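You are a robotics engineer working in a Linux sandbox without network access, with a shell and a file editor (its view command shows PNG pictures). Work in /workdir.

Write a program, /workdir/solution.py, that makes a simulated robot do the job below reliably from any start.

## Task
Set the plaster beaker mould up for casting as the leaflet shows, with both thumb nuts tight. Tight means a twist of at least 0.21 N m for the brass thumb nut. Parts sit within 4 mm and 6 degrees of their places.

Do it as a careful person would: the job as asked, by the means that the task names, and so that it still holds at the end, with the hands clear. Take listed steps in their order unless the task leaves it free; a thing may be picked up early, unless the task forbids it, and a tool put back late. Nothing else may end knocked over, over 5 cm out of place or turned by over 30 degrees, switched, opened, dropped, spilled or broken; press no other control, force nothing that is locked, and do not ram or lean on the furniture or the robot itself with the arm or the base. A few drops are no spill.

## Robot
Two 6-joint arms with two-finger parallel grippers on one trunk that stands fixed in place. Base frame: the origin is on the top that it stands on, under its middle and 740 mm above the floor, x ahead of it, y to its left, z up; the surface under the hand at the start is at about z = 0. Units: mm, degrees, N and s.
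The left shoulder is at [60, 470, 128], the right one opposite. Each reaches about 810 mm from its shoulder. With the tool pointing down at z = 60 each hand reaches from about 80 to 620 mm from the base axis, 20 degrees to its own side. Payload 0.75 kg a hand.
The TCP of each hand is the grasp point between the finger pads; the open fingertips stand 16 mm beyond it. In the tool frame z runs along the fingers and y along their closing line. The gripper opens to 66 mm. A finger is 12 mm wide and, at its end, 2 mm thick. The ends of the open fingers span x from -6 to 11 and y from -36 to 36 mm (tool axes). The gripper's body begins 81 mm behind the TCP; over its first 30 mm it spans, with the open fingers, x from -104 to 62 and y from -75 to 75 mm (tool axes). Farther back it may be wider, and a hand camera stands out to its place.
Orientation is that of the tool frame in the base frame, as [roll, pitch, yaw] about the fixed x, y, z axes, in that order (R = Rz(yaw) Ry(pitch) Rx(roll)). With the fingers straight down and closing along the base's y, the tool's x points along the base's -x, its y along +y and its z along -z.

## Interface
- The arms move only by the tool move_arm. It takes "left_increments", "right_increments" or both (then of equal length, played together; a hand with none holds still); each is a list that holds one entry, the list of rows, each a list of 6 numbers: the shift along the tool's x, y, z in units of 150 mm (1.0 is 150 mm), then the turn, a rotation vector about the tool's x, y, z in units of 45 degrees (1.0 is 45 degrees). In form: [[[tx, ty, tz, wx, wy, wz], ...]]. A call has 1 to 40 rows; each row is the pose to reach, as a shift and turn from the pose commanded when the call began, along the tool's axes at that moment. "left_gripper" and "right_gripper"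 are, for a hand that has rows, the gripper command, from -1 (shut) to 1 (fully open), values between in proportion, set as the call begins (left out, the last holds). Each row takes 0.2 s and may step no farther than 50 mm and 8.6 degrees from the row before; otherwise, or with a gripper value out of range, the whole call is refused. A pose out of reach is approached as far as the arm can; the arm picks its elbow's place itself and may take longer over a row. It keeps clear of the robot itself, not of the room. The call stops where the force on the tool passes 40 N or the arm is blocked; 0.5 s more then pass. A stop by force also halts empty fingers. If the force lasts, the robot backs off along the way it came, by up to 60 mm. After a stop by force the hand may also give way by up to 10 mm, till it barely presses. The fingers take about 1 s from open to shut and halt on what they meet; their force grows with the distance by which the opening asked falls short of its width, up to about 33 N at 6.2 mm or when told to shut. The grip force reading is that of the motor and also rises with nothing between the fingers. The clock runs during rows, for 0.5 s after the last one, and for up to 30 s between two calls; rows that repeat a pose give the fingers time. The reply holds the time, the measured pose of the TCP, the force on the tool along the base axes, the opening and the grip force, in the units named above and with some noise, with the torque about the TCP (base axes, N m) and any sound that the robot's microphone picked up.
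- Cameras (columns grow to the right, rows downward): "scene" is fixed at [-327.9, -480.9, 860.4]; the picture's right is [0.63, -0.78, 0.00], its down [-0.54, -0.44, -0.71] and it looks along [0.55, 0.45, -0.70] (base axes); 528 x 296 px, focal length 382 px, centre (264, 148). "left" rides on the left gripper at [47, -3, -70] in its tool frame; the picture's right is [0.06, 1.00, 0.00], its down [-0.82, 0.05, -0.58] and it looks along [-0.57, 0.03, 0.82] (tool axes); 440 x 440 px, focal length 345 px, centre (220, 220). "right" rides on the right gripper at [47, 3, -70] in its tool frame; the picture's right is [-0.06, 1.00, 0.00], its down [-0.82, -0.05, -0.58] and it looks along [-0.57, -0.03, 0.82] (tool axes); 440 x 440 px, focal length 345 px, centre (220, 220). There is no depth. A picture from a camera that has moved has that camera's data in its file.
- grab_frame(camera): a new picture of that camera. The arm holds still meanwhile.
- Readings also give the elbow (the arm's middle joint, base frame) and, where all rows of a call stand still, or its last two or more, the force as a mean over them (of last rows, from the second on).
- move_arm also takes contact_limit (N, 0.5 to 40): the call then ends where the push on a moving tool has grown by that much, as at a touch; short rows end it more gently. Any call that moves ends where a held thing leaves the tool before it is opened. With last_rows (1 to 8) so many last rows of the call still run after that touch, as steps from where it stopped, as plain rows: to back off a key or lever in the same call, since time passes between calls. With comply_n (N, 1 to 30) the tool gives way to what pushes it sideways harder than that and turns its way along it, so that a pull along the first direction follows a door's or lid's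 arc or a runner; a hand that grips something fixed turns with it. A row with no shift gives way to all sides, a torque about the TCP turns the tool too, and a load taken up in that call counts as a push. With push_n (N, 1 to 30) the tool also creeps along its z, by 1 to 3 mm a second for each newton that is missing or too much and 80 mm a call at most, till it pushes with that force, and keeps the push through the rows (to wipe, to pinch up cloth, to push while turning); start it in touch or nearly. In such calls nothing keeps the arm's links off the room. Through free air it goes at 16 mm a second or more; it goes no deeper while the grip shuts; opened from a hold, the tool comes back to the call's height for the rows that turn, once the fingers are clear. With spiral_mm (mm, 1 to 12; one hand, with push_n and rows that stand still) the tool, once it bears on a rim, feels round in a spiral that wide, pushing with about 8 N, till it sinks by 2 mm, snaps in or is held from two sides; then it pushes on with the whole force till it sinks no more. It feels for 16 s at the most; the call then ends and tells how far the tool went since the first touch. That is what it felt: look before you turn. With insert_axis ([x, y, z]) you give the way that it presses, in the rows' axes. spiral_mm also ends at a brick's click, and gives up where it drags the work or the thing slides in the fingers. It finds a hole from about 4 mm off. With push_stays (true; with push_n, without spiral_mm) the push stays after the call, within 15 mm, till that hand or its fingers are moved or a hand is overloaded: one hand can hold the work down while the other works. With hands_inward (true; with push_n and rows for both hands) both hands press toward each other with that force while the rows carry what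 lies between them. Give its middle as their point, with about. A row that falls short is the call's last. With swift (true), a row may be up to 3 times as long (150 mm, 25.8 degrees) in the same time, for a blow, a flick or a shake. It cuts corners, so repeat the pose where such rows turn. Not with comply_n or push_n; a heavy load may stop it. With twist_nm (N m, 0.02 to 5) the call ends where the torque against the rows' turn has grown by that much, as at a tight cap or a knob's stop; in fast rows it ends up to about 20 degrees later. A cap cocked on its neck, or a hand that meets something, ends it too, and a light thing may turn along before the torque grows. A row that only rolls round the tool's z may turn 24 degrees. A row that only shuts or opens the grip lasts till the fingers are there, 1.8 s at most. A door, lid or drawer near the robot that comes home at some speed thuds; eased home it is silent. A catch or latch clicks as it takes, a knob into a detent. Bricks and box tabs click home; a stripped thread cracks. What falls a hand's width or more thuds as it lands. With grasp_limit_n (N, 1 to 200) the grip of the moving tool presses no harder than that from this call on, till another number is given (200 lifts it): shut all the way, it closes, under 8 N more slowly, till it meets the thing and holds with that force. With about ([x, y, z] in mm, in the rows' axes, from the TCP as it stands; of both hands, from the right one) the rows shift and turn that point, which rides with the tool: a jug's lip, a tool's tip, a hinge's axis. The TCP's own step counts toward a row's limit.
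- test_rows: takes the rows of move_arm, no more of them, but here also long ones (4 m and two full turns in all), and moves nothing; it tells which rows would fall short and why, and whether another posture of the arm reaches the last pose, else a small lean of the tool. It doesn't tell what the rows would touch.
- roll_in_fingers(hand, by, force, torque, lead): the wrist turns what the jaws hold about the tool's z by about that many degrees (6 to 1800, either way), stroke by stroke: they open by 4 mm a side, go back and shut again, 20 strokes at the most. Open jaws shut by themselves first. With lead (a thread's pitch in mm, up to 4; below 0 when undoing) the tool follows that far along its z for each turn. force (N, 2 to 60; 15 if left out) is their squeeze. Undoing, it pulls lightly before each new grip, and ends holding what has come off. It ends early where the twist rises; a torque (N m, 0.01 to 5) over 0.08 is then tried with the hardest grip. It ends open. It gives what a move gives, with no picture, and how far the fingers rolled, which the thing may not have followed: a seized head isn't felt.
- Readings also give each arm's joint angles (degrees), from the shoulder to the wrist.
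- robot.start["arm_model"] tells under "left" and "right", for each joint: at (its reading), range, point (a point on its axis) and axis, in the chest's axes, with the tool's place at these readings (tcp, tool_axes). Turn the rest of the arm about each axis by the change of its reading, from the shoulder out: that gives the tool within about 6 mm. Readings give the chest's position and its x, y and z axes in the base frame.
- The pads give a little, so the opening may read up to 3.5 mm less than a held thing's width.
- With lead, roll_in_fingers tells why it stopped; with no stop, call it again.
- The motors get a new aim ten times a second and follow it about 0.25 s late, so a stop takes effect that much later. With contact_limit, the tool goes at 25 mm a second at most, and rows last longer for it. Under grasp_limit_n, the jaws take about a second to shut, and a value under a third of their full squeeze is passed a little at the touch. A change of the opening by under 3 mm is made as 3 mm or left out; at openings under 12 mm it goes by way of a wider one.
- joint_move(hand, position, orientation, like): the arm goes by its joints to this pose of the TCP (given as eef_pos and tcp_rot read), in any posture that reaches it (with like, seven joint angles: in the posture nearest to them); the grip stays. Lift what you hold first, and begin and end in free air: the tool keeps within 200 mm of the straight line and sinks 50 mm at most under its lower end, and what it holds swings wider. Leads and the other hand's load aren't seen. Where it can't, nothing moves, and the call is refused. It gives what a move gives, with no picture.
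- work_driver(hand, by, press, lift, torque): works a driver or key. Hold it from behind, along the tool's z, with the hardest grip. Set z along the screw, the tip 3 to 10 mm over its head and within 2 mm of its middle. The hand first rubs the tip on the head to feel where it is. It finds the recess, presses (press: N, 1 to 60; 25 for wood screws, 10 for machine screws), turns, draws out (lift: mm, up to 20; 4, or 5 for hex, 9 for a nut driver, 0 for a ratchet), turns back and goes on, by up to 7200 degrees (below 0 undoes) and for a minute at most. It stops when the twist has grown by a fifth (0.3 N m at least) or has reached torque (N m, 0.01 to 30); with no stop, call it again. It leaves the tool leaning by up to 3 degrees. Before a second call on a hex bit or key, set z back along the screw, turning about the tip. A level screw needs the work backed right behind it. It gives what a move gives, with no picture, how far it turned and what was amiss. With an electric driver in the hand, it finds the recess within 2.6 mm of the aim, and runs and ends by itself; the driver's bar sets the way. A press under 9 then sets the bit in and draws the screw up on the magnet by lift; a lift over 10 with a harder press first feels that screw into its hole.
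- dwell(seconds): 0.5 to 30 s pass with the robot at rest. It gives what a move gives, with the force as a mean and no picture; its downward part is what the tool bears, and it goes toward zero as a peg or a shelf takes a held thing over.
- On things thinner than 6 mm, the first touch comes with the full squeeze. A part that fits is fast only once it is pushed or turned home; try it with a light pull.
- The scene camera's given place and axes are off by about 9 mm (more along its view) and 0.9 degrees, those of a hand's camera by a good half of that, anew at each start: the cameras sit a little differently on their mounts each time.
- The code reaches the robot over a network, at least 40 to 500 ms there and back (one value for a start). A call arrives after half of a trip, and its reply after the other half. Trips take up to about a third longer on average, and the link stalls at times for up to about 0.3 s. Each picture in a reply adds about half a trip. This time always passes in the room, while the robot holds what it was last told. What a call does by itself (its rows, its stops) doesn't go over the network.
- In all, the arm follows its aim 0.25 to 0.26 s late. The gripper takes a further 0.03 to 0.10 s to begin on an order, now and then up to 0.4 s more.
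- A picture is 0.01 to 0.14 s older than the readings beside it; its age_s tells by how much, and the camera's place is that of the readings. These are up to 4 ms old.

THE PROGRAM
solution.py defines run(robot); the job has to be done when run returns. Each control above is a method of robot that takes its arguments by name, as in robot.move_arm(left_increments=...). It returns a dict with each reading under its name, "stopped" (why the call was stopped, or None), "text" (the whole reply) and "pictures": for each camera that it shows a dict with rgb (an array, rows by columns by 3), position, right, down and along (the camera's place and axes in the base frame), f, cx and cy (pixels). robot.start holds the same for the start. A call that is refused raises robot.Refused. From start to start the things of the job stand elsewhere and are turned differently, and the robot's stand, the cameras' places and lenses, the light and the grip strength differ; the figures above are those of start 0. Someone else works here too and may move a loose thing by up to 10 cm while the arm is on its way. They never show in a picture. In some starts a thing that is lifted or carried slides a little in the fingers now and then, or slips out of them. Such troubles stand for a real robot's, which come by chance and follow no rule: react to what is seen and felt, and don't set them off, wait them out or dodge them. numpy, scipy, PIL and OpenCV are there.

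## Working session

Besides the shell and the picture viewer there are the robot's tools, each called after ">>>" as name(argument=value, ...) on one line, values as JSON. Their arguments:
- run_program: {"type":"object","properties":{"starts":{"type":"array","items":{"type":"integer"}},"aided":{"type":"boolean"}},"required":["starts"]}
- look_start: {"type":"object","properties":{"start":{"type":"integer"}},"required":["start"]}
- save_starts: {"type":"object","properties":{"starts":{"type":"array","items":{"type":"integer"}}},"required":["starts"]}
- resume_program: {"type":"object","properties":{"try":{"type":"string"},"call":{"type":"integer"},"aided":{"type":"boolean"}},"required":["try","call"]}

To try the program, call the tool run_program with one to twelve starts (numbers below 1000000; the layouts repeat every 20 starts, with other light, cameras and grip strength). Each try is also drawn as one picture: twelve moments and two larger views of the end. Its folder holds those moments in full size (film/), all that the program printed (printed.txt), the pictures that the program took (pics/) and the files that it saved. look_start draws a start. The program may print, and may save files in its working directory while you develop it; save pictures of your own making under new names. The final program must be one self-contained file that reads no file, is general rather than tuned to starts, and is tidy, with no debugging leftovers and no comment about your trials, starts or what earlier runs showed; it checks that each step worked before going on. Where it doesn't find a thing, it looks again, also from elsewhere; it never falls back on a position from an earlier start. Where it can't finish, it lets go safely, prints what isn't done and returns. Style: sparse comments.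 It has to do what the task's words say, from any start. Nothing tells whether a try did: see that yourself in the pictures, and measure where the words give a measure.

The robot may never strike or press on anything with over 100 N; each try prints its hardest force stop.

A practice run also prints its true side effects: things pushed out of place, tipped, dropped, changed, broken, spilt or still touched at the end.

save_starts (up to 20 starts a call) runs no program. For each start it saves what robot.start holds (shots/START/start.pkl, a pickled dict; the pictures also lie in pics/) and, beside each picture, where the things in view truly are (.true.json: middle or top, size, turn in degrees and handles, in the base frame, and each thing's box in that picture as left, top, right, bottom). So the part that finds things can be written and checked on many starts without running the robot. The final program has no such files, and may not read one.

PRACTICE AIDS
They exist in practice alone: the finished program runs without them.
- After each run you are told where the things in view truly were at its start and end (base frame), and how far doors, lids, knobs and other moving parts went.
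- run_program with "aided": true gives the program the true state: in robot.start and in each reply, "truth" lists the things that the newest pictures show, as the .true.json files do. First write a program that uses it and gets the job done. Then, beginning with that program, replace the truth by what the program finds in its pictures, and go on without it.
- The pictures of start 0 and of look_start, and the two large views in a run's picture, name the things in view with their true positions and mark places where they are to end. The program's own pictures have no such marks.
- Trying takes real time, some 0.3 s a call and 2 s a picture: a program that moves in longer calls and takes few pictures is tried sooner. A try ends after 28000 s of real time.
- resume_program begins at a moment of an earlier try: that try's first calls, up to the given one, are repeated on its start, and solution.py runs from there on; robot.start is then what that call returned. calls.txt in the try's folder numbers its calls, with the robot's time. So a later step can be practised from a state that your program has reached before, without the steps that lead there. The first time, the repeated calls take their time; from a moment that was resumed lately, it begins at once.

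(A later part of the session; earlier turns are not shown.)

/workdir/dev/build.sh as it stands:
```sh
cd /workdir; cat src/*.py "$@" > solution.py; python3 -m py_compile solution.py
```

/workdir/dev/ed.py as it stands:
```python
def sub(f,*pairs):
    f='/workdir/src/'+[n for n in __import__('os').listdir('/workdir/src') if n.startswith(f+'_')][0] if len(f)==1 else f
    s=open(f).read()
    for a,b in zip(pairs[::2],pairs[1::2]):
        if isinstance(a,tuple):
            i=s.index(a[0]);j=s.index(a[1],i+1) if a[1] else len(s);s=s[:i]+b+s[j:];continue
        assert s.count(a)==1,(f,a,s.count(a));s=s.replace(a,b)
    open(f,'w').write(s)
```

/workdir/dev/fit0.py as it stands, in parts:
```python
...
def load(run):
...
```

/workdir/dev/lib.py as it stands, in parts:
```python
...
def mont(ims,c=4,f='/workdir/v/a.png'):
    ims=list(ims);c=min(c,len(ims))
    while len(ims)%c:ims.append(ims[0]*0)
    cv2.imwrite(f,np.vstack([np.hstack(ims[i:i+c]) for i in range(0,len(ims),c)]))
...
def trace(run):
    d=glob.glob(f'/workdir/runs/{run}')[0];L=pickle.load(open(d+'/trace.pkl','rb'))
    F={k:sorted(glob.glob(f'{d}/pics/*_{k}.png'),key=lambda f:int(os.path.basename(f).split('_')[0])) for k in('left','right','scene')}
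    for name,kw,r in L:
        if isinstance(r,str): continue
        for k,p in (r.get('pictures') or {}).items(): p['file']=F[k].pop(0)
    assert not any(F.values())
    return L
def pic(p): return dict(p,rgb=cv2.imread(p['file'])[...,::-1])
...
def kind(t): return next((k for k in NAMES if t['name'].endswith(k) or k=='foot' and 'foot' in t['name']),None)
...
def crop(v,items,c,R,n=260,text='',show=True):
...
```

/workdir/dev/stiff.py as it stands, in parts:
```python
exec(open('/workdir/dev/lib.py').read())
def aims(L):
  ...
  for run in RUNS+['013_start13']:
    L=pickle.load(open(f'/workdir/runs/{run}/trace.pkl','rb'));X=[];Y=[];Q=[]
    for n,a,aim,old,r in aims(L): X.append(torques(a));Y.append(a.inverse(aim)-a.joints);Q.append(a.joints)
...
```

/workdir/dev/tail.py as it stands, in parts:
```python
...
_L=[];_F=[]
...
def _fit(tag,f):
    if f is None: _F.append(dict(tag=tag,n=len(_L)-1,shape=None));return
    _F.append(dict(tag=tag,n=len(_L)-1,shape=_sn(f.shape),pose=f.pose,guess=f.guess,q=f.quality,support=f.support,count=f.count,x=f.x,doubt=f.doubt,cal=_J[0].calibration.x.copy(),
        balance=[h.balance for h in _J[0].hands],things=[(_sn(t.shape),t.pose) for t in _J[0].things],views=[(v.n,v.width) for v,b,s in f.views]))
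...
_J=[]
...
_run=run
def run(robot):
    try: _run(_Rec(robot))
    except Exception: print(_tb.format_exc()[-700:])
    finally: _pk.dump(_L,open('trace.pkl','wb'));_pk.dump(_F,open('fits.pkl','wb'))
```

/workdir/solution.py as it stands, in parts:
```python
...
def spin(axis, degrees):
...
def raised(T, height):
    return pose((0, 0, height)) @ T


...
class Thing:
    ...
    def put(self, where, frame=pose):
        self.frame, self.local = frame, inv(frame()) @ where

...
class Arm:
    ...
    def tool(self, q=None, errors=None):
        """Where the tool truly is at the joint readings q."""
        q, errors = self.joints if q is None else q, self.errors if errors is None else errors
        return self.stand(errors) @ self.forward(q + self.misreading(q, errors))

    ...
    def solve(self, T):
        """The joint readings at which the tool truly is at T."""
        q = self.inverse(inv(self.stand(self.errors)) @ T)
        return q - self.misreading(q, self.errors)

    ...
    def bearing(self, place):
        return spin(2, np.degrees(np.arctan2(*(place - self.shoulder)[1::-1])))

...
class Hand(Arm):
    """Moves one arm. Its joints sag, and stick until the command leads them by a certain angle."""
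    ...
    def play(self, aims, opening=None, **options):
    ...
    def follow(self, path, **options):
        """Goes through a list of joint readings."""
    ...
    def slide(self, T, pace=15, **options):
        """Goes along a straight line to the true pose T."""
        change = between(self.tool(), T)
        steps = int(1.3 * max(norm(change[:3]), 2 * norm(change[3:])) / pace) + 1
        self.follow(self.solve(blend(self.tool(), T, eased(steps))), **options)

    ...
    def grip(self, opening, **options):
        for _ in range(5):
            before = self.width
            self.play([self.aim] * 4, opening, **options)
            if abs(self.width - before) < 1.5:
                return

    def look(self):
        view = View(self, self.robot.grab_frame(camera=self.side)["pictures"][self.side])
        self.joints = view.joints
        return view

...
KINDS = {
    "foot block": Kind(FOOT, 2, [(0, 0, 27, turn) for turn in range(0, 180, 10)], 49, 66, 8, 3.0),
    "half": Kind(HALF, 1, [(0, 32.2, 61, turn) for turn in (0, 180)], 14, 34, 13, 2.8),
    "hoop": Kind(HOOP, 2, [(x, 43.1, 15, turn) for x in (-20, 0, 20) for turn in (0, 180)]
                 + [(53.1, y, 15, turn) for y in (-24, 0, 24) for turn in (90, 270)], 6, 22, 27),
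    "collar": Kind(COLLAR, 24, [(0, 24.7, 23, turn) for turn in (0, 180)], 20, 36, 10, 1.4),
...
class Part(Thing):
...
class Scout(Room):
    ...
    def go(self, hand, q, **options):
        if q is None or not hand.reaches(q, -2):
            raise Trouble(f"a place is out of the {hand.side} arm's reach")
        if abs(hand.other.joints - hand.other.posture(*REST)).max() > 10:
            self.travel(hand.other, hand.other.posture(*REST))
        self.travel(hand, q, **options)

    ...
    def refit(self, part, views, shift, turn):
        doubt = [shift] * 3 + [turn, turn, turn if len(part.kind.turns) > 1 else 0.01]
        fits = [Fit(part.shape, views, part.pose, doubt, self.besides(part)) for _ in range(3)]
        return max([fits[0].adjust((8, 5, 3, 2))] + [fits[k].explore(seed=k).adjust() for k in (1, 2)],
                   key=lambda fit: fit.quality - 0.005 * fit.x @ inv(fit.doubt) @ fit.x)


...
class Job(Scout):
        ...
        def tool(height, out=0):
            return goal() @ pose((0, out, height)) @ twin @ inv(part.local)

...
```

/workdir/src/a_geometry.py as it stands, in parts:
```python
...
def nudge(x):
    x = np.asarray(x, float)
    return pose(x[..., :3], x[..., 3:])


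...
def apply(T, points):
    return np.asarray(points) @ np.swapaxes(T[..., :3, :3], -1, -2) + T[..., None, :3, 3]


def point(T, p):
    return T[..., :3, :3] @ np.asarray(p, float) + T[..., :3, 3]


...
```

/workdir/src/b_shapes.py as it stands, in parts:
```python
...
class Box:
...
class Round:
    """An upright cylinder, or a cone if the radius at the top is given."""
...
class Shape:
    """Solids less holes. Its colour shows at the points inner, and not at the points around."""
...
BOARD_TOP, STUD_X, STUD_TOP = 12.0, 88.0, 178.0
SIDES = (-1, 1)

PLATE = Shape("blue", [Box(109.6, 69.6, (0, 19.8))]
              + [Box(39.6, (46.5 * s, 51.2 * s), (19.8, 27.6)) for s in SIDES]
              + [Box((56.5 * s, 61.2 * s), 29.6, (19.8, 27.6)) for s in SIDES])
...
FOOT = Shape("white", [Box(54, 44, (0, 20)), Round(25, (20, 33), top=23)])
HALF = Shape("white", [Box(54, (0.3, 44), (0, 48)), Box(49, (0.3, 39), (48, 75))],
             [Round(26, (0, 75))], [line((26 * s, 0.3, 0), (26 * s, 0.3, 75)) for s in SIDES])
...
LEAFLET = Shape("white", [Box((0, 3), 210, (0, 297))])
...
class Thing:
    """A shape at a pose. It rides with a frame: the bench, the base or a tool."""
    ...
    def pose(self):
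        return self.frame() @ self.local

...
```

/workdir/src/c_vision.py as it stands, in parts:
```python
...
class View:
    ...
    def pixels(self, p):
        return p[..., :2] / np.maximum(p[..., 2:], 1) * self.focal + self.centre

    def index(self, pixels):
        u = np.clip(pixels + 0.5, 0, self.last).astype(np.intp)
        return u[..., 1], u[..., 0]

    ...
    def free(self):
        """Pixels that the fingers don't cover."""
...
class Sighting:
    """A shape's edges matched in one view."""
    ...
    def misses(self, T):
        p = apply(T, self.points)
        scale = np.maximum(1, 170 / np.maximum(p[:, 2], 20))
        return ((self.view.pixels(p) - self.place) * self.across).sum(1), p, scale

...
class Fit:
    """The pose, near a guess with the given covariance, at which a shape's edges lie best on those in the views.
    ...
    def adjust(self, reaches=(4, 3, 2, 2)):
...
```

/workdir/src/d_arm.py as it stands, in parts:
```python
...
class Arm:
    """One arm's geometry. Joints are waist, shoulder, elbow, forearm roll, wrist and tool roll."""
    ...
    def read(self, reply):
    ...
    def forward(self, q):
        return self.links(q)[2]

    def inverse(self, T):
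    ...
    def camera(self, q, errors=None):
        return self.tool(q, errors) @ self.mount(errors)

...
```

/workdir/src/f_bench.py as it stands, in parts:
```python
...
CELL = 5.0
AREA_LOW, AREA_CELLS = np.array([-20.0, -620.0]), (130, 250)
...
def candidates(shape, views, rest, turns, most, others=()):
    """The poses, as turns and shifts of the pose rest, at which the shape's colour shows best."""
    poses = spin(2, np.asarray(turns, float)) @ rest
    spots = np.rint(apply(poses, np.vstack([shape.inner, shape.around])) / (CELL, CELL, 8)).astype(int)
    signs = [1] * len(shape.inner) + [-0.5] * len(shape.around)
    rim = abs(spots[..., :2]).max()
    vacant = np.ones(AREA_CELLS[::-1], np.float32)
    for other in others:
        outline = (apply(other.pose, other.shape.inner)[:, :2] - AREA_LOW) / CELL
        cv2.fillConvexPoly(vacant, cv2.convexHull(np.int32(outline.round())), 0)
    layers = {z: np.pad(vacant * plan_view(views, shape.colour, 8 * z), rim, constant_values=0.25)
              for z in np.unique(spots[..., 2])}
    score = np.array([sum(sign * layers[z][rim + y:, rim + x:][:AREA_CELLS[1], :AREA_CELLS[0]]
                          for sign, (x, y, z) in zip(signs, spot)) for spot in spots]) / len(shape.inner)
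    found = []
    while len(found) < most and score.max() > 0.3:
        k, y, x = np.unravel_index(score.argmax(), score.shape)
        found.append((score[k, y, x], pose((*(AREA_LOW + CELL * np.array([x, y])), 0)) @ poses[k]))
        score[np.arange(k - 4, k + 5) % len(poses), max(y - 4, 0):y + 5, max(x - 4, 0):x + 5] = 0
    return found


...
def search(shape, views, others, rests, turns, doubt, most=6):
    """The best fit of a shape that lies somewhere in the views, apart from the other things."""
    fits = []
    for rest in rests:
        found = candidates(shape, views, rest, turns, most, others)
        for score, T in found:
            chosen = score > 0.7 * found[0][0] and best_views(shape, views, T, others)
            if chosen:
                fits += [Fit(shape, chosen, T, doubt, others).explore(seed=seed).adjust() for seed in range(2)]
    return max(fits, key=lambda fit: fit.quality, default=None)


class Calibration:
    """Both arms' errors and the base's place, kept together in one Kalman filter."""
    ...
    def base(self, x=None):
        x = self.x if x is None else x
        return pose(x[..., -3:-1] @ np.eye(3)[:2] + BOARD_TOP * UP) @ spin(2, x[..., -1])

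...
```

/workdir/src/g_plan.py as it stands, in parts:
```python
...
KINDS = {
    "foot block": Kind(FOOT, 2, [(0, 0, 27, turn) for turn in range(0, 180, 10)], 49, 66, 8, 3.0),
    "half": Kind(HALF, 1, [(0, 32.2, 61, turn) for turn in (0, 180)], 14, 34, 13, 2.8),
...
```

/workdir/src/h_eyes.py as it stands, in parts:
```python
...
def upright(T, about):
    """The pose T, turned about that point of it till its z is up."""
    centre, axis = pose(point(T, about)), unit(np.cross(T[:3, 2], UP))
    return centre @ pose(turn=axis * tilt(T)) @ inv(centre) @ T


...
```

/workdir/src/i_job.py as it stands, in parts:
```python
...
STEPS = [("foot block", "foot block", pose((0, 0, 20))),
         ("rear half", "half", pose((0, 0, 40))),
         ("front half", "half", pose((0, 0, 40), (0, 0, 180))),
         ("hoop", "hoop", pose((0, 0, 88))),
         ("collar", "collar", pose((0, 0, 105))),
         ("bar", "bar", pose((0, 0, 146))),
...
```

View /workdir/v/a.png

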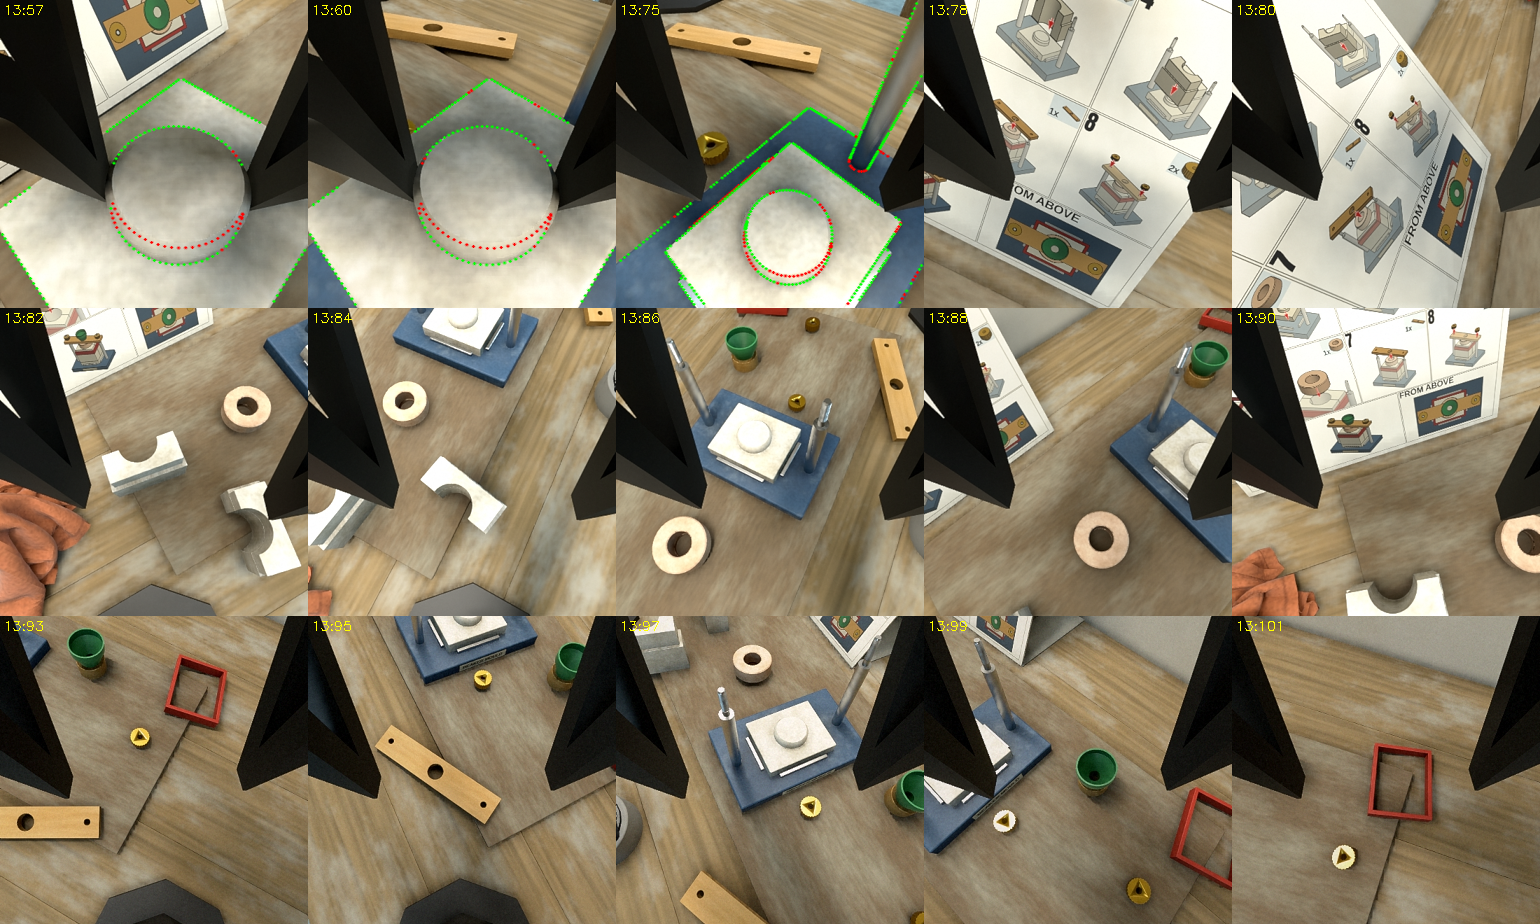

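```bash
cd /workdir && cat >> dev/lib.py <<'E'
def fits(pattern,shape,tag=''):
    "yields (fit record, views) with calibrated arms"
    for run in sorted(glob.glob('/workdir/runs/'+pattern)):
        run=os.path.basename(run);L=trace(run)
        for f in pickle.load(open(f'/workdir/runs/{run}/fits.pkl','rb')):
            if f['shape']!=shape or tag not in f['tag']:continue
            arms={h:Arm(h,L[0][2]) for h in('left','right')};C=Calibration(list(arms.values()));C.x[:]=f['cal'];V=[]
            for a,b in zip(arms.values(),f['balance']):a.balance=b
            for n,w in f['views']:
                h=L[n][1]['camera'];arms[h].width=w;V.append(View(arms[h],pic(L[n][2]['pictures'][h])))
            f['run']=run;f['base']=C.base();f['truth']=L[n][2].get('truth');f['screens']=[Thing(globals()[s],T) for s,T in f['things'] if not(s==shape and (shape=='BASE' or norm(T-f['guess'])<1e-6))];yield f,V
def dims2(make,d,groups,doubt=(1,1,1,.2,.2,.5),steps=(1,.5,.25)):
    d=np.array(d,float)
    def score(d):
        sh=make(*d);t=0
        for V,T,S in groups:
            f=Fit(sh,V,T,doubt,S).adjust((6,3))
            for v,b,sc in f.views:
                s=Sighting(v,sh,b@f.pose,4,sc);m,_,k=s.misses(b@f.pose);t+=(s.weight/(1+(m/k/.7)**2)).sum()/(s.count+1)/len(V)
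        return t/len(groups)
    b=b0=score(d)
    for st in steps:
        for i in list(range(len(d)))*2:
            for sg in (-1,1):
                e=d.copy();e[i]+=sg*st;c=score(e)
                if c>b+1e-4: b,d=c,e;break
    print(d,round(b0,3),round(b,3));return d
E
python3 - <<'E'
exec(open('/workdir/dev/lib.py').read())
G=[(V,upright(f['pose'],(0,0,20)),[]) for f,V in fits('015*','FOOT') if len(V)==2 or f['tag']=='install']
dims2(lambda x,y,r0,r1,h:Shape('white',[Box(x,y,(0,20)),Round(r0,(20,h),top=r1)]),[54,44,25,23,33],G)
B=[(f,V) for f,V in fits('015_start13','BASE')];I=[]
for f,V in B[:8]:
    for p in ((109,69,20),(-109,69,20),(109,-69,20),(-109,-69,20),(88,0,160),(-88,0,160)):
        c=point(f['base'],p);v=V[0];u=v.pixels(point(inv(v.camera),c))
        if (u>30).all() and (u<410).all() and v.free[v.index(u)]: I.append((p[2],norm(v.camera[:3,3]-c),crop(v,[],c,30,280)))
I.sort(key=lambda i:i[:2]);mont([i[2] for i in I if i[0]==20][:3]+[i[2] for i in I if i[0]>20][:2],5)
E
```

```text
[54.   44.25 25.   22.   33.5 ] 0.579 0.719
```

View /workdir/v/a.png

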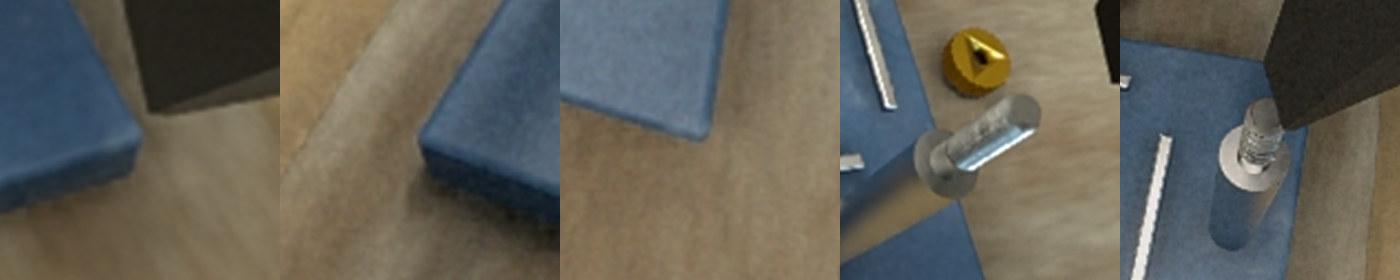

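```bash
cd /workdir && python3 - <<'E'
exec(open('/workdir/dev/lib.py').read())
G=[(V,f['base'],f['screens']) for f,V in fits('015*','BASE') if f['count']>=250 and norm(V[0].camera[:3,3]-f['base'][:3,3])<380][::2];print(len(G))
def mk(x,y,z,a,b,c,d,e,rt,pr,pt,sr,st):
    return Shape('blue',[Box(x,y,(0,z))]+[Box(e,(a*s,b*s),(22,rt)) for s in SIDES]+[Box((c*s,d*s),e-10,(22,rt)) for s in SIDES]+[Round(pr,(22,pt),88*s) for s in SIDES]+[Round(sr,(pt,st),88*s) for s in SIDES])
dims2(mk,[109.6,69.6,19.8,46.5,51.2,56.5,61.2,39.6,27.6,7.9,145,3.9,177.2],G,(2,2,2,.4,.4,.4),(.4,.2))
E
```

```text
10
[110.   70.   19.8  46.1  51.   56.3  61.4  39.4  27.4   7.9 145.    3.9 177. ] 0.694 0.706
```

```bash
cd /workdir && python3 - <<'E'
exec(open('dev/ed.py').read())
sub('b',('PLATE = Shape','HALF = Shape'),'''PLATE = Shape("blue", [Box(109.9, 69.9, (0, 19.9))]
              + [Box(39.5, (46.1 * s, 51 * s), (22, 27.6)) for s in SIDES]
              + [Box((56.2 * s, 61.2 * s), 29.5, (22, 27.6)) for s in SIDES])
BASE = Shape("blue", PLATE.solids + [Round(7.9, (22, 145), STUD_X * s) for s in SIDES]
             + [Round(3.9, (145, STUD_TOP - 0.8), STUD_X * s) for s in SIDES])
BASE.inner = PLATE.inner
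FOOT = Shape("white", [Box(54, 44.1, (0, 20)), Round(25, (20, 33.3), top=22)])
''')
sub('f','''        outline = (apply(other.pose, other.shape.inner)[:, :2] - AREA_LOW) / CELL
''','''        behind = [(-12, 210 * s, 0) for s in SIDES] + [(300, 210 * s, 0) for s in SIDES]
        outline = (apply(other.pose, behind if other.shape is LEAFLET else other.shape.inner)[:, :2] - AREA_LOW) / CELL
''','''    return max(fits, key=lambda fit: fit.quality, default=None)''','''    return max((fit for fit in fits if fit.count > shape.size), key=lambda fit: fit.quality, default=None)''')
sub('i','0, 20))','0, 22))','"half", pose((0, 0, 40)))','"half", pose((0, 0, 42)))','(0, 0, 40), (0, 0, 180)','(0, 0, 42), (0, 0, 180)','0, 88))','0, 90))','0, 105))','0, 107))')
sub('g','(0, 0, 27, turn)','(0, 0, 27.5, turn)')
E
sh dev/build.sh dev/tail.py
```

```text
(no output)
```

>>> run_program(starts=[1,12,13], aided=true)

```text
start 1: the program ran to its end; ended at 259 s after 136 calls; force stops 0; side effects: none; picture: runs/016_start1/film.png
truly, at the start (base frame, mm): mould clamp base middle [281.0, 10.0, 101.0], turned -169.0 degrees; plaster foot block middle [401.0, 339.0, 29.0], turned 103.0 degrees; plaster mould half middle [302.0, 315.0, 50.0], turned -90.0 degrees; plaster mould half middle [119.0, 285.0, 38.0], turned -87.0 degrees; mould hoop middle [336.0, -332.0, 21.0], turned -102.0 degrees; plaster pouring collar middle [425.0, 200.0, 28.0], turned -90.0 degrees; wooden clamp bar middle [214.0, -297.0, 18.0], turned 73.0 degrees; slip funnel middle [467.0, -66.0, 39.0], turned 74.0 degrees; brass thumb nut middle [279.0, -134.0, 21.0], turned 135.0 degrees; brass thumb nut middle [319.0, -236.0, 21.0], turned -103.0 degrees; mould board middle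 [325.0, 25.0, 6.0], turned -90.0 degrees; wooden funnel ring middle [415.0, -150.0, 24.0], turned -90.0 degrees; mould leaflet middle [590.0, 295.0, 133.0], turned -90.0 degrees
truly, at the end (base frame, mm): mould clamp base middle [281.0, 10.0, 101.0], turned -169.0 degrees; plaster foot block middle [282.0, 9.0, 54.0], turned 11.0 degrees; plaster mould half middle [276.0, 33.0, 93.0], turned 12.0 degrees; plaster mould half middle [285.0, -13.0, 97.0], turned -168.0 degrees; mould hoop middle [336.0, -332.0, 21.0], turned -102.0 degrees; plaster pouring collar middle [425.0, 200.0, 28.0], turned -90.0 degrees; wooden clamp bar middle [214.0, -297.0, 18.0], turned 73.0 degrees; brass thumb nut middle [279.0, -134.0, 21.0], turned 135.0 degrees; brass thumb nut middle [319.0, -236.0, 21.0], turned -103.0 degrees; orange t-shirt middle [309.0, 571.0, 35.0], its own corners (two of the hem, then the upper outer ends) [[229.0, 576.0, 2.0], [306.0, 595.0, 2.0], [326.0, 471.0, 1.0], [249.0, 643.0, 3.0]], the middle of its top edge [402.0, 519.0, 2.0], 18% lying open; wooden funnel ring middle [415.0, -150.0, 24.0], turned -90.0 degrees; mould leaflet middle [590.0, 295.0, 133.0], turned -90.0 degrees; mould board middle [325.0, 25.0, 6.0], turned -90.0 degrees
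foot block left 6.4 [-0.9  1.5  4.9] 4.3
half left 8.5 [-0.6  4.1  5. ] 4.8
half left 4.5 [0.1 1.6 3.8] 2.5
hoop 124 no grip takes the hoop to its place
hoop 129 no grip takes the hoop to its place
hoop 133 no grip takes the hoop to its place

start 12: the program ran to its end; ended at 469 s after 263 calls; force stops 0; side effects: none; picture: runs/016_start12/film.png
truly, at the start (base frame, mm): mould clamp base middle [266.0, -14.0, 101.0], turned 73.0 degrees; plaster foot block middle [425.0, 327.0, 29.0], turned -178.0 degrees; plaster mould half middle [302.0, 315.0, 50.0], turned -90.0 degrees; plaster mould half middle [171.0, 316.0, 50.0], turned -102.0 degrees; mould hoop middle [401.0, -305.0, 21.0], turned -19.0 degrees; plaster pouring collar middle [390.0, 191.0, 28.0], turned -94.0 degrees; wooden clamp bar middle [122.0, -215.0, 15.0], turned 22.0 degrees; slip funnel middle [415.0, -150.0, 43.0], turned -90.0 degrees; brass thumb nut middle [403.0, 21.0, 21.0], turned 3.0 degrees; brass thumb nut middle [264.0, -226.0, 21.0], turned 108.0 degrees; mould board middle [325.0, 25.0, 6.0], turned -90.0 degrees; wooden funnel ring middle [415.0, -150.0, 24.0], turned -90.0 degrees; mould leaflet middle [590.0, 295.0, 133.0], turned -90.0 degrees
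truly, at the end (base frame, mm): mould clamp base middle [266.0, -14.0, 101.0], turned 73.0 degrees; plaster foot block middle [266.0, -16.0, 54.0], turned -108.0 degrees; plaster mould half middle [289.0, -22.0, 95.0], turned -108.0 degrees; plaster mould half middle [246.0, -8.0, 95.0], turned 72.0 degrees; mould hoop middle [263.0, -14.0, 141.0], turned -108.0 degrees; plaster pouring collar middle [268.0, -12.0, 140.0], turned -79.0 degrees; wooden clamp bar middle [266.0, -15.0, 163.0], turned 73.0 degrees; slip funnel middle [415.0, -150.0, 43.0], turned -90.0 degrees; brass thumb nut middle [403.0, 21.0, 21.0], turned 3.0 degrees; brass thumb nut middle [292.0, 70.0, 181.0], turned -178.0 degrees; mould board middle [325.0, 25.0, 6.0], turned -90.0 degrees; orange t-shirt middle [309.0, 571.0, 35.0], its own corners (two of the hem, then the upper outer ends) [[229.0, 576.0, 2.0], [306.0, 595.0, 2.0], [326.0, 471.0, 1.0], [249.0, 643.0, 3.0]], the middle of its top edge [402.0, 519.0, 2.0], 18% lying open; wooden funnel ring middle [415.0, -150.0, 24.0], turned -90.0 degrees; mould leaflet middle [590.0, 295.0, 133.0], turned -90.0 degrees
foot block left 7.3 [-1.6  0.6  5. ] 3.4
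half left 5.9 [-0.6 -0.6  3.4] 3.5
half left 8.6 [1.1 0.9 3.5] 3.4
hoop right 30.8 [-3.2  2.1  1.8] 1.3
collar left 12.0 [ 2.3 -1.8  4.9] 3.6
bar 193 the grip missed the bar
bar right 4.1 [-0.5 -0.   3.5] 0.3
nut right 13.8 [-0.1 -0.3 18.1] 1.1

start 13: the program ran to its end; ended at 310 s after 180 calls; force stops 0; side effects: none; picture: runs/016_start13/film.png
truly, at the start (base frame, mm): mould clamp base middle [296.0, 4.0, 101.0], turned -1.0 degrees; plaster foot block middle [400.0, 312.0, 29.0], turned -90.0 degrees; plaster mould half middle [305.0, 356.0, 50.0], turned 81.0 degrees; plaster mould half middle [164.0, 268.0, 50.0], turned 168.0 degrees; mould hoop middle [455.0, -333.0, 18.0], turned -165.0 degrees; plaster pouring collar middle [315.0, 177.0, 28.0], turned -145.0 degrees; wooden clamp bar middle [137.0, -213.0, 15.0], turned 118.0 degrees; slip funnel middle [407.0, -153.0, 43.0], turned -90.0 degrees; brass thumb nut middle [276.0, -102.0, 21.0], turned -107.0 degrees; brass thumb nut middle [328.0, -292.0, 21.0], turned -91.0 degrees; wooden funnel ring middle [407.0, -153.0, 24.0], turned -90.0 degrees; mould board middle [316.0, 22.0, 6.0], turned -90.0 degrees; mould leaflet middle [599.0, 320.0, 133.0], turned -90.0 degrees
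truly, at the end (base frame, mm): mould clamp base middle [296.0, 3.0, 101.0], turned -1.0 degrees; plaster foot block middle [296.0, 3.0, 51.0], turned -2.0 degrees; plaster mould half middle [297.0, -19.0, 92.0], turned 179.0 degrees; plaster mould half middle [298.0, 26.0, 92.0], turned -2.0 degrees; plaster pouring collar middle [315.0, 177.0, 28.0], turned -145.0 degrees; wooden clamp bar middle [137.0, -213.0, 15.0], turned 118.0 degrees; brass thumb nut middle [328.0, -292.0, 21.0], turned -91.0 degrees; mould leaflet middle [599.0, 320.0, 133.0], turned -90.0 degrees; orange t-shirt middle [309.0, 571.0, 35.0], its own corners (two of the hem, then the upper outer ends) [[229.0, 576.0, 2.0], [306.0, 595.0, 2.0], [326.0, 471.0, 1.0], [249.0, 643.0, 3.0]], the middle of its top edge [402.0, 519.0, 2.0], 18% lying open; mould board middle [316.0, 22.0, 6.0], turned -90.0 degrees
foot block left 0.1 [-0.9  0.1  0.7] 0.5
half left 0.3 [ 0.6  0.6 -0.3] 0.2
half left 1.0 [-0.2  0.3  0.2] 0.1
hoop 150 stopped in row 6 (right hand): the held thing left the tool; the commanded pose is now the measured one
 play
    raise Stopped(reply["stopped"] or "out of reach")
<run_path>.Stopped: stopped in row 6 (right hand): the held thing left the tool; the commanded pose is now the measured one

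During handling of the above exception, another exception occurred:

Traceback (most recent call last):
  File "solution.py", line 1327, in run
    try: _run(_Rec(robot))
         ~~~~^^^^^^^^^^^^^
  File "solution.py", line 1287, in run
    Job(hands).work()
    ~~~~~~~~~~~~~~~^^
  File "solution.py", line 1279, in work
    self.relocate(part)
    ~~~~~~~~~~~~~^^^^^^
  File "solution.py", line 1170, in relocate
    raise Trouble(f"the {part.name} is not in sight")
<run_path>.Trouble: the hoop is not in sight
```

```bash
cd /workdir && python3 dev/log.py 016_start12 250 263 nut | cut -c1-110; python3 dev/show.py '016_start12' 125 300 -z .6 -c 6
```

```text
250 r swing/travel [ 269.3 -191.9  177. ] t15 F [-2.1 -4.3 -3.7] Tz 0.02 w 29.2 21.1  
251 r swing/travel [295.  -75.7 221.3] t15 F [-2.6 -6.1 -4.1] Tz 0.0 w 29.2 21.1  
252 r swing/travel [297.2  27.3 241.3] t18 F [-5.3 -9.5 -5.4] Tz -0.04 w 29.2 21.1  
253 r swing/travel [289.7  64.4 241.5] t20 F [ -5.8 -11.1  -5.6] Tz -0.04 w 29.2 21.1  
254 pic ([403.0, 21.0, 21.0], 3.0, 0) ([292.0, 70.0, 230.0], 180.0, 5)
255 r slide/set_down [291.6  64.  221.1] t19 F [0.1 1.5 1.7] Tz 0.04 w 29.2 20.9  
256 r lower/set_down [290.7  65.3 216.4] t19 F [2.4 4.  2.2] Tz 0.05 w 29.2 20.8  
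257 r lower/set_down [290.7  65.7 211.5] t18 F [2.5 4.5 2.5] Tz 0.04 w 29.2 20.8  
258 r lower/set_down [290.2  66.  202.5] t18 F [3.7 7.5 7.5] Tz 0.02 w 29.2 21.0  
259 r set_down/install [290.1  65.9 202.5] t18 F [-1.9 -6.1 -3. ] Tz 0.01 w 29.2 21.2  
260 r grip/set_down [289.8  65.5 207.3] t18 F [-3.4 -8.7 -5. ] Tz -0.03 w 44.3 0.0  
261 r grip/set_down [289.8  65.5 207.3] t18 F [-4.  -8.  -4.2] Tz -0.01 w 44.3 0.0  
262 r swing/set_down [288.4  63.3 265.9] t24 F [ 6.  11.8  5.5] Tz 0.02 w 44.3 0.1  
263 pic ([403.0, 21.0, 21.0], 3.0, 0) ([292.0, 70.0, 181.0], -178.0, 0)
128 install  BASE 51/70/260 HALF 88/88/249 [-0.6  3.7 -5.2 -0.4 -3.8 -0.1]
133 take  HOOP 95/95/235 [-0.9  0.6 -2.2  1.1  1.1  0.3]
135 take  HOOP 92/92/352 [-0.1 -1.4  4.1  1.1 -0.1 -0. ]
141 take  HOOP 88/88/47 [ 0.  -0.4  0.2 -0.3 -0.5 -0.4]
146 set_down  HOOP 89/89/47 [-0.1 -0.1  0.1 -0.3  0.1  0.2] BASE 83/93/248
153 install  BASE 85/94/203 HOOP 72/72/44 [-3.3  1.5  0.4 -0.1  0.5 -0.7]
157 take  COLLAR 83/83/208 [ 1.2 -2.4 -0.2 -3.6 -2.7 -0. ]
159 take  COLLAR 85/85/419 [ 0.  -0.2  0.2 -0.2  0.2 -0. ]
165 take  COLLAR 87/90/129 [ 0.3 -0.3 -0.3 -0.4  0.5 -0. ]
168 set_down  COLLAR 60/79/130 [ 0.2 -0.2 -0.2 -0.1 -0.2 -0. ] BASE 48/77/253
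182 install  BASE 44/69/260 COLLAR 88/92/198 [ 4.6  1.6 -7.1 -2.1  1.9 -0. ]
186 take  BAR 97/97/237 [-0.8 -0.9  0.7  0.3 -0.2 -0.1]
188 take  BAR 57/59/468 [ 0.  0.  0. -0. -0. -0.]
196 view_of 
198 view_of 
200 take  BAR 95/95/217 [ 0.8 -1.2  0.7 -0.4 -0.  -0. ]
202 take  BAR 95/95/427 [-0.2 -0.2  0.9 -0.3  0.1 -0.1]
208 take  BAR 96/96/194 [ 0.7 -0.1 -0.3 -0.2 -0.  -0.1]
212 set_down  BAR 97/97/194 [ 0.1  0.  -0.   0.1  0.   0. ]
238 install  BAR 95/95/195 [ 1.3 -0.4 -0.8  0.3  1.3 -0. ]
241 take  NUT 95/95/97 [-1.1 -1.   1.  -0.9  2.3 -0. ]
243 take  NUT 95/95/190 [-0.7 -0.4  0.3 -1.2  2.5  0. ]
249 take  NUT 90/90/87 [-0.4 -0.  -0.2  0.1  0.2 -0. ]
254 set_down  NUT 92/92/87 [ 0.1 -0.   0.5 -0.7  0.3 -0. ] BASE 64/91/126
263 install  BASE 35/59/115 NUT 64/64/79 [-0.1 -1.1 -0.5  0.8 -0.1  0. ]
```

View /workdir/v/a.png

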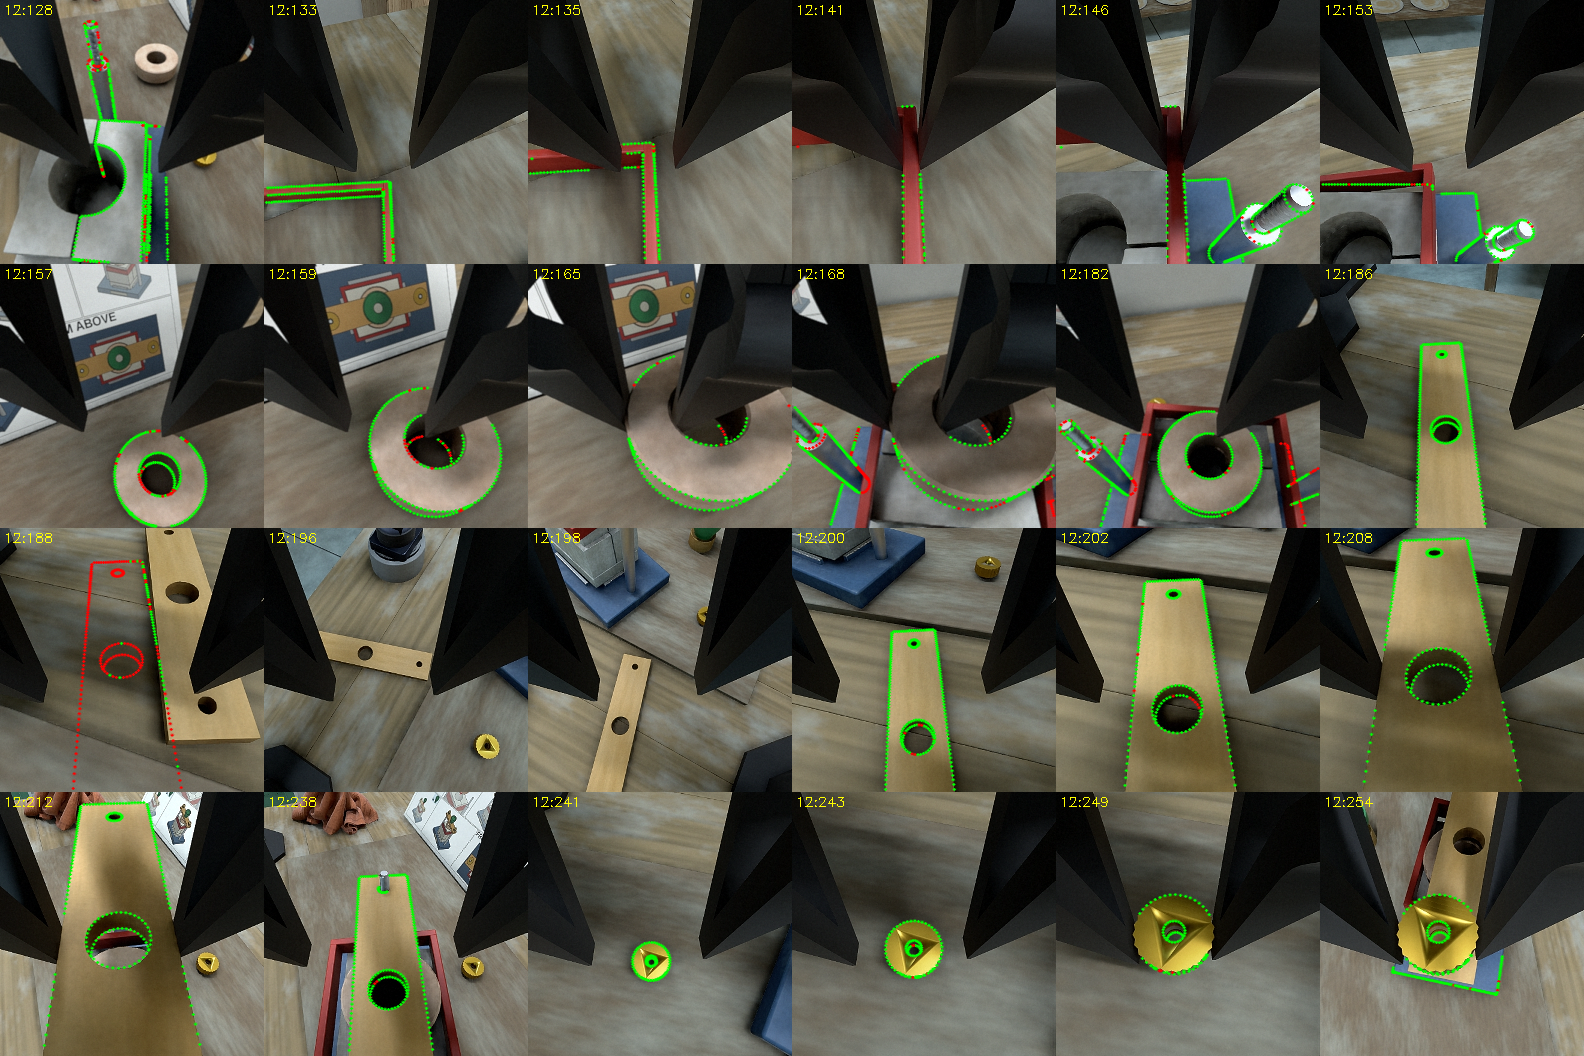

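```bash
cd /workdir
python3 - <<'E'
__name__='x'
exec(open('/workdir/dev/stiff.py').read())
for run in('016_start1','016_start12','016_start13'):
    F=pickle.load(open(f'/workdir/runs/{run}/fits.pkl','rb'))
    print(*['%d:%s'%(f['n'],np.r_[point(nudge(f['x']),(0,0,60))-(0,0,60),f['x'][5]].round(1)) for f in F if f['shape']=='BASE' and f['n']>50])
L=pickle.load(open(f'/workdir/runs/016_start12/trace.pkl','rb'))
for n,a,aim,old,r in aims(L):
    if n in(53,56,61,62,63,64,65,66,67,68,69,70) or 253<n<262: print(n,r['who'][2],a.force,(a.inverse(aim)-a.joints)[[0,1,2,4]],a.joints[[1,2,4]].round(1),round(aim[2,3]-a.forward(a.joints)[2,3],1))
E
```

```text
73:[ 0.4  0.1 -0.  -0.1] 86:[-0.2  0.1 -0.1 -0. ] 95:[-0.4  0.3  0.3 -0.1] 123:[ 0.1 -0.4  0.  -0.1]
76:[0.5 0.1 0.5 0. ] 105:[0.7 0.1 0.7 0. ] 128:[0.5 0.1 0.4 0. ] 146:[-0.5 -0.4 -0.3  0. ] 153:[-0.1  0.2 -0.  -0. ] 168:[-0.1  0.4 -1.3  0.1] 182:[ 0.   0.1 -0.8  0.1] 254:[-0.3 -0.7  0.7  0.1] 263:[ 0.3  1.  -1.1  0. ]
76:[-0.1  0.9  0.1 -0. ] 108:[-0.2 -0.  -0.4  0. ] 134:[ 0.4 -0.5 -1.3 -0. ]
56 grip [-2.6 -0.1  3.3] [ 0.14 -0.37 -0.06 -0.15] [ 14.5 106.7  58.9] 2.8
61 follow [ 1.8 -3.2  1.2] [ 0.09 -0.91 -0.2   0.05] [36.7 57.6 84.5] 9.5
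63 follow [ 0.2 -2.   0.9] [ 0.21 -0.72  0.01 -0.19] [37.2 60.1 81.6] 6.7
64 lower [ 1.  -1.   0.2] [-0.05 -0.78  0.01 -0.14] [37.2 60.6 81.1] 7.2
65 lower [ 1.5 -1.   0.8] [ 0.28 -0.93  0.35 -0.32] [37.4 60.7 80.8] 6.8
66 lower [ 0.8 -2.7  0.4] [ 0.26 -0.87  0.06 -0.29] [37.3 61.6 80.2] 7.8
67 lower [-0.7  1.8 -1.8] [ 0.17 -0.75  0.03 -0.39] [37.4 61.6 80. ] 6.8
68 lower [ 0.8 -1.5 -0.1] [-0.19 -0.67  0.07 -0.41] [37.6 61.7 79.7] 5.9
69 lower [ 1.9 -1.8  1.1] [-0.13 -0.62  0.07 -0.36] [37.6 62.  79.3] 5.4
70 lower [ 1.2 -1.8  3.2] [ 0.21 -0.53 -0.06 -0.31] [37.6 62.5 78.8] 5.3
255 follow [0.1 1.5 1.7] [-0.   -0.48  0.01 -0.38] [38.  36.1 87.2] 5.4
256 lower [2.4 4.  2.2] [ 0.19 -0.82  0.23 -0.52] [38.1 36.8 86.6] 7.6
257 lower [2.5 4.5 2.5] [ 0.18 -1.31  0.72 -0.83] [38.2 37.5 86.2] 10.0
258 lower [3.7 7.5 7.5] [ 0.12 -1.72  0.28 -0.53] [38.2 39.2 85.1] 16.5
259 set_down [-1.9 -6.1 -3. ] [ 0.11 -1.44 -0.61  0.09] [38.2 39.3 85. ] 18.5
260 grip [-3.4 -8.7 -5. ] [ 0.1  -1.22 -0.13 -0.28] [37.9 38.8 85.3] 13.7
261 grip [-4.  -8.  -4.2] [ 0.1  -1.22 -0.13 -0.28] [37.9 38.8 85.3] 13.7
```

```bash
cd /workdir && cat > dev/resume.py <<'E'
# usage: resume.py RUN CALL script.py  -> solution.py whose run() restores the Job J and calls test(J)
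import sys,pickle,base64,zlib,os
run,call,script=sys.argv[1],int(sys.argv[2]),sys.argv[3]
L=pickle.load(open(f'/workdir/runs/{run}/trace.pkl','rb'));f=[f for f in pickle.load(open(f'/workdir/runs/{run}/fits.pkl','rb')) if f['shape'] and f['n']<=call][-1]
st={k:v for k,v in L[0][2].items() if k not in('truth','text')}
blob=base64.b64encode(zlib.compress(pickle.dumps((st,f)))).decode()
open('/tmp/res.py','w').write(open(script).read()+f'''
def run(robot):
    import base64,zlib
    st,f=_pk.loads(zlib.decompress(base64.b64decode("{blob}")));robot.start=st;_L[0]=('start',{{}},dict(st,resumed=len(_L[0][2].get('pictures') or ()) and list(_L[0][2]['pictures'])))
    H=[Hand(robot,s) for s in('left','right')];H[0].other,H[1].other=H[::-1];J=Job(H);C=J.calibration;C.x[:]=f['cal'];C.doubt=f.get('caldoubt',C.doubt*1e-4);J.level=f.get('level',[])
    for h,b in zip(H,f['balance']):h.balance=b
    H[0].call('dwell',seconds=.5);J.things=[J.base];J.parts=[]
    for h in H:h.aim=h.forward(h.joints)
    for s,T in f['things']:
        if s=='BASE':continue
        if s==f['shape'] and norm(T-f['guess'])<1e-6:T=f['pose']
        n=[k for k in KINDS if KINDS[k].shape is globals()[s]];t=Part(n[0],T) if n else Thing(globals()[s],T);J.things.append(t);J.parts+=[t]*len(n)
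        if T[2,3]>28 and norm((T-J.base.pose)[:2,3])<100:t.put(T,J.base.frame)
    test(J)
''')
os.system('sh /workdir/dev/build.sh /tmp/res.py dev/tail.py')
E
python3 - <<'E'
exec(open('/workdir/dev/ed.py').read())
sub('dev/tail.py',"cal=_J[0].calibration.x.copy(),","cal=_J[0].calibration.x.copy(),caldoubt=_J[0].calibration.doubt.copy(),level=_J[0].level,")
sub('dev/lib.py',"        for k,p in (r.get('pictures') or {}).items(): p['file']=F[k].pop(0)","        for k,p in (r.get('pictures') or {}).items():\n            if 'resumed' not in r or k in (r['resumed'] or ()): p['file']=F[k].pop(0)")
E
cat > /tmp/t.py <<'E'
def test(J):
    nut=max((p for p in J.parts if p.name=='nut'),key=lambda p:p.pose[2,3]);nut.put(J.base.pose@pose((88,0,160.5)),J.base.frame)
    h=J.hands[0];G=nut.kind.grips[6];c=pose(nut.pose[:3,3])@h.bearing(nut.pose[:3,3])
    at=lambda a,z=0:raised(c,z)@spin(2,a)@G
    J.go(h,h.solve(at(90,40)),opening=44);v=h.look();f=J.refit(nut,[v],2,1);print(f.x.round(1),f.quality);z=0
    h.slide(at(90,15));h.slide(at(90),6)
    for k in range(8):
        h.grip(0,grasp_limit_n=200);o=[];done=False
        for a in range(60,-91,-30):
            try:h.follow(h.solve(np.array([at(b,z) for b in np.linspace(a+22.5,a,4)])),twist_nm=.15)
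            except Stopped as e: print(e);done=True
            o.append('%.2f/%.0f'%(h.torque[2],h.force[2]))
            if done or h.torque[2]>.15:done=True;break
        print(k,h.width,h.tool()[2,3].round(1),*o)
        if done:break
        h.grip(44);h.follow(h.solve(np.array([at(b,z) for b in np.linspace(-82,90,23)])));print([t['centre'][2:]+[t['yaw']] for t in h.robot.grab_frame(camera='left').get('truth',[]) if 'nut' in t['name'] and t['centre'][2]>100])
    for i in range(12):
        h.play([h.aim@spin(2,4)]);print(h.joints[5].round(1),h.torque[2],end='; ')
        if h.torque[2]>.4:break
    h.grip(44);h.look()
E
python3 dev/resume.py 016_start12 263 /tmp/t.py
```

```text
(no output)
```

>>> resume_program(try="016_start12", call=263, aided=true)

```text
start 12: the program ran to its end; ended at 698 s after 129 calls; force stops 0; side effects: none; picture: runs/017_start12/film.png
truly, at the start (base frame, mm): mould clamp base middle [266.0, -14.0, 101.0], turned 73.0 degrees; plaster foot block middle [425.0, 327.0, 29.0], turned -178.0 degrees; plaster mould half middle [302.0, 315.0, 50.0], turned -90.0 degrees; plaster mould half middle [171.0, 316.0, 50.0], turned -102.0 degrees; mould hoop middle [401.0, -305.0, 21.0], turned -19.0 degrees; plaster pouring collar middle [390.0, 191.0, 28.0], turned -94.0 degrees; wooden clamp bar middle [122.0, -215.0, 15.0], turned 22.0 degrees; slip funnel middle [415.0, -150.0, 43.0], turned -90.0 degrees; brass thumb nut middle [403.0, 21.0, 21.0], turned 3.0 degrees; brass thumb nut middle [264.0, -226.0, 21.0], turned 108.0 degrees; mould board middle [325.0, 25.0, 6.0], turned -90.0 degrees; wooden funnel ring middle [415.0, -150.0, 24.0], turned -90.0 degrees; mould leaflet middle [590.0,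 295.0, 133.0], turned -90.0 degrees
truly, at the end (base frame, mm): mould clamp base middle [266.0, -14.0, 101.0], turned 73.0 degrees; plaster foot block middle [266.0, -15.0, 54.0], turned -108.0 degrees; plaster mould half middle [289.0, -21.0, 95.0], turned -108.0 degrees; plaster mould half middle [246.0, -7.0, 95.0], turned 72.0 degrees; mould hoop middle [263.0, -13.0, 141.0], turned -107.0 degrees; plaster pouring collar middle [268.0, -11.0, 140.0], turned -79.0 degrees; wooden clamp bar middle [266.0, -14.0, 163.0], turned 73.0 degrees; brass thumb nut middle [403.0, 21.0, 21.0], turned 3.0 degrees; brass thumb nut middle [292.0, 70.0, 176.0], turned -173.0 degrees; mould board middle [325.0, 25.0, 6.0], turned -90.0 degrees; mould leaflet middle [590.0, 295.0, 133.0], turned -90.0 degrees
[ 0.7 -0.4  1.3 -0.1 -0.2  0. ] 0.8789345587226842
0 27.0 193.3 0.03/8 0.08/0 0.06/0 0.03/7 0.04/-3 0.05/-2
[[181.0, 5.0]]
1 27.0 192.7 0.02/1 0.05/-0 0.03/0 0.05/-3 0.04/-2 0.06/-2
[[180.0, -174.0]]
2 27.0 192.1 0.04/0 0.06/-0 0.05/0 0.07/0 0.05/-0 0.03/-1
[[179.0, 7.0]]
3 27.0 192.3 0.07/1 0.06/-0 0.04/-4 0.08/-1 0.04/-4 0.05/-4
[[179.0, -173.0]]
4 27.0 192.9 0.06/1 0.06/-0 0.04/-0 0.06/7 0.04/-0 0.06/-0
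[[178.0, 7.0]]
5 27.0 192.3 0.04/0 0.03/1 0.04/-5 0.05/4 0.08/0 0.05/1
[[178.0, -173.0]]
6 27.0 192.1 0.06/0 0.02/0 0.04/-1 0.05/0 0.05/0 0.05/-0
[[177.0, 7.0]]
7 27.0 193.1 0.06/0 0.06/-1 0.04/-3 0.04/-4 0.03/-6 0.06/-2
[[176.0, -173.0]]
-84.8 0.03; -80.5 -0.02; -76.5 0.06; -72.5 0.04; -68.4 0.04; -64.4 0.04; -60.6 0.03; -56.6 0.01; -52.7 -0.01; -48.4 -0.01; -44.7 0.08; -40.8 -0.02;
```

```bash
cd /workdir && tail -2 runs/017_start12/calls.txt; ls runs/017_start12/pics | tr '\n' ' '; sed -i 's/160.5/156/; s/range(60,-91,-30)/range(60,-91,-30)/' /tmp/t.py; python3 dev/resume.py 016_start12 263 /tmp/t.py; python3 - <<'E'
import cv2
im=cv2.imread('/workdir/runs/017_start12/film.png');print(im.shape);h=im.shape[0];cv2.imwrite('/workdir/v/a.png',im[int(h*.58):])
E
```

```text
391 697.7 s move_arm
392 697.9 s grab_frame
304_right.json 304_right.png 313_left.json 313_left.png 329_left.json 329_left.png 343_left.json 343_left.png 357_left.json 357_left.png 371_left.json 371_left.png 385_left.json 385_left.png 398_left.json 398_left.png 412_left.json 412_left.png 426_left.json 426_left.png 440_left.json 440_left.png (1000, 1280, 3)
```

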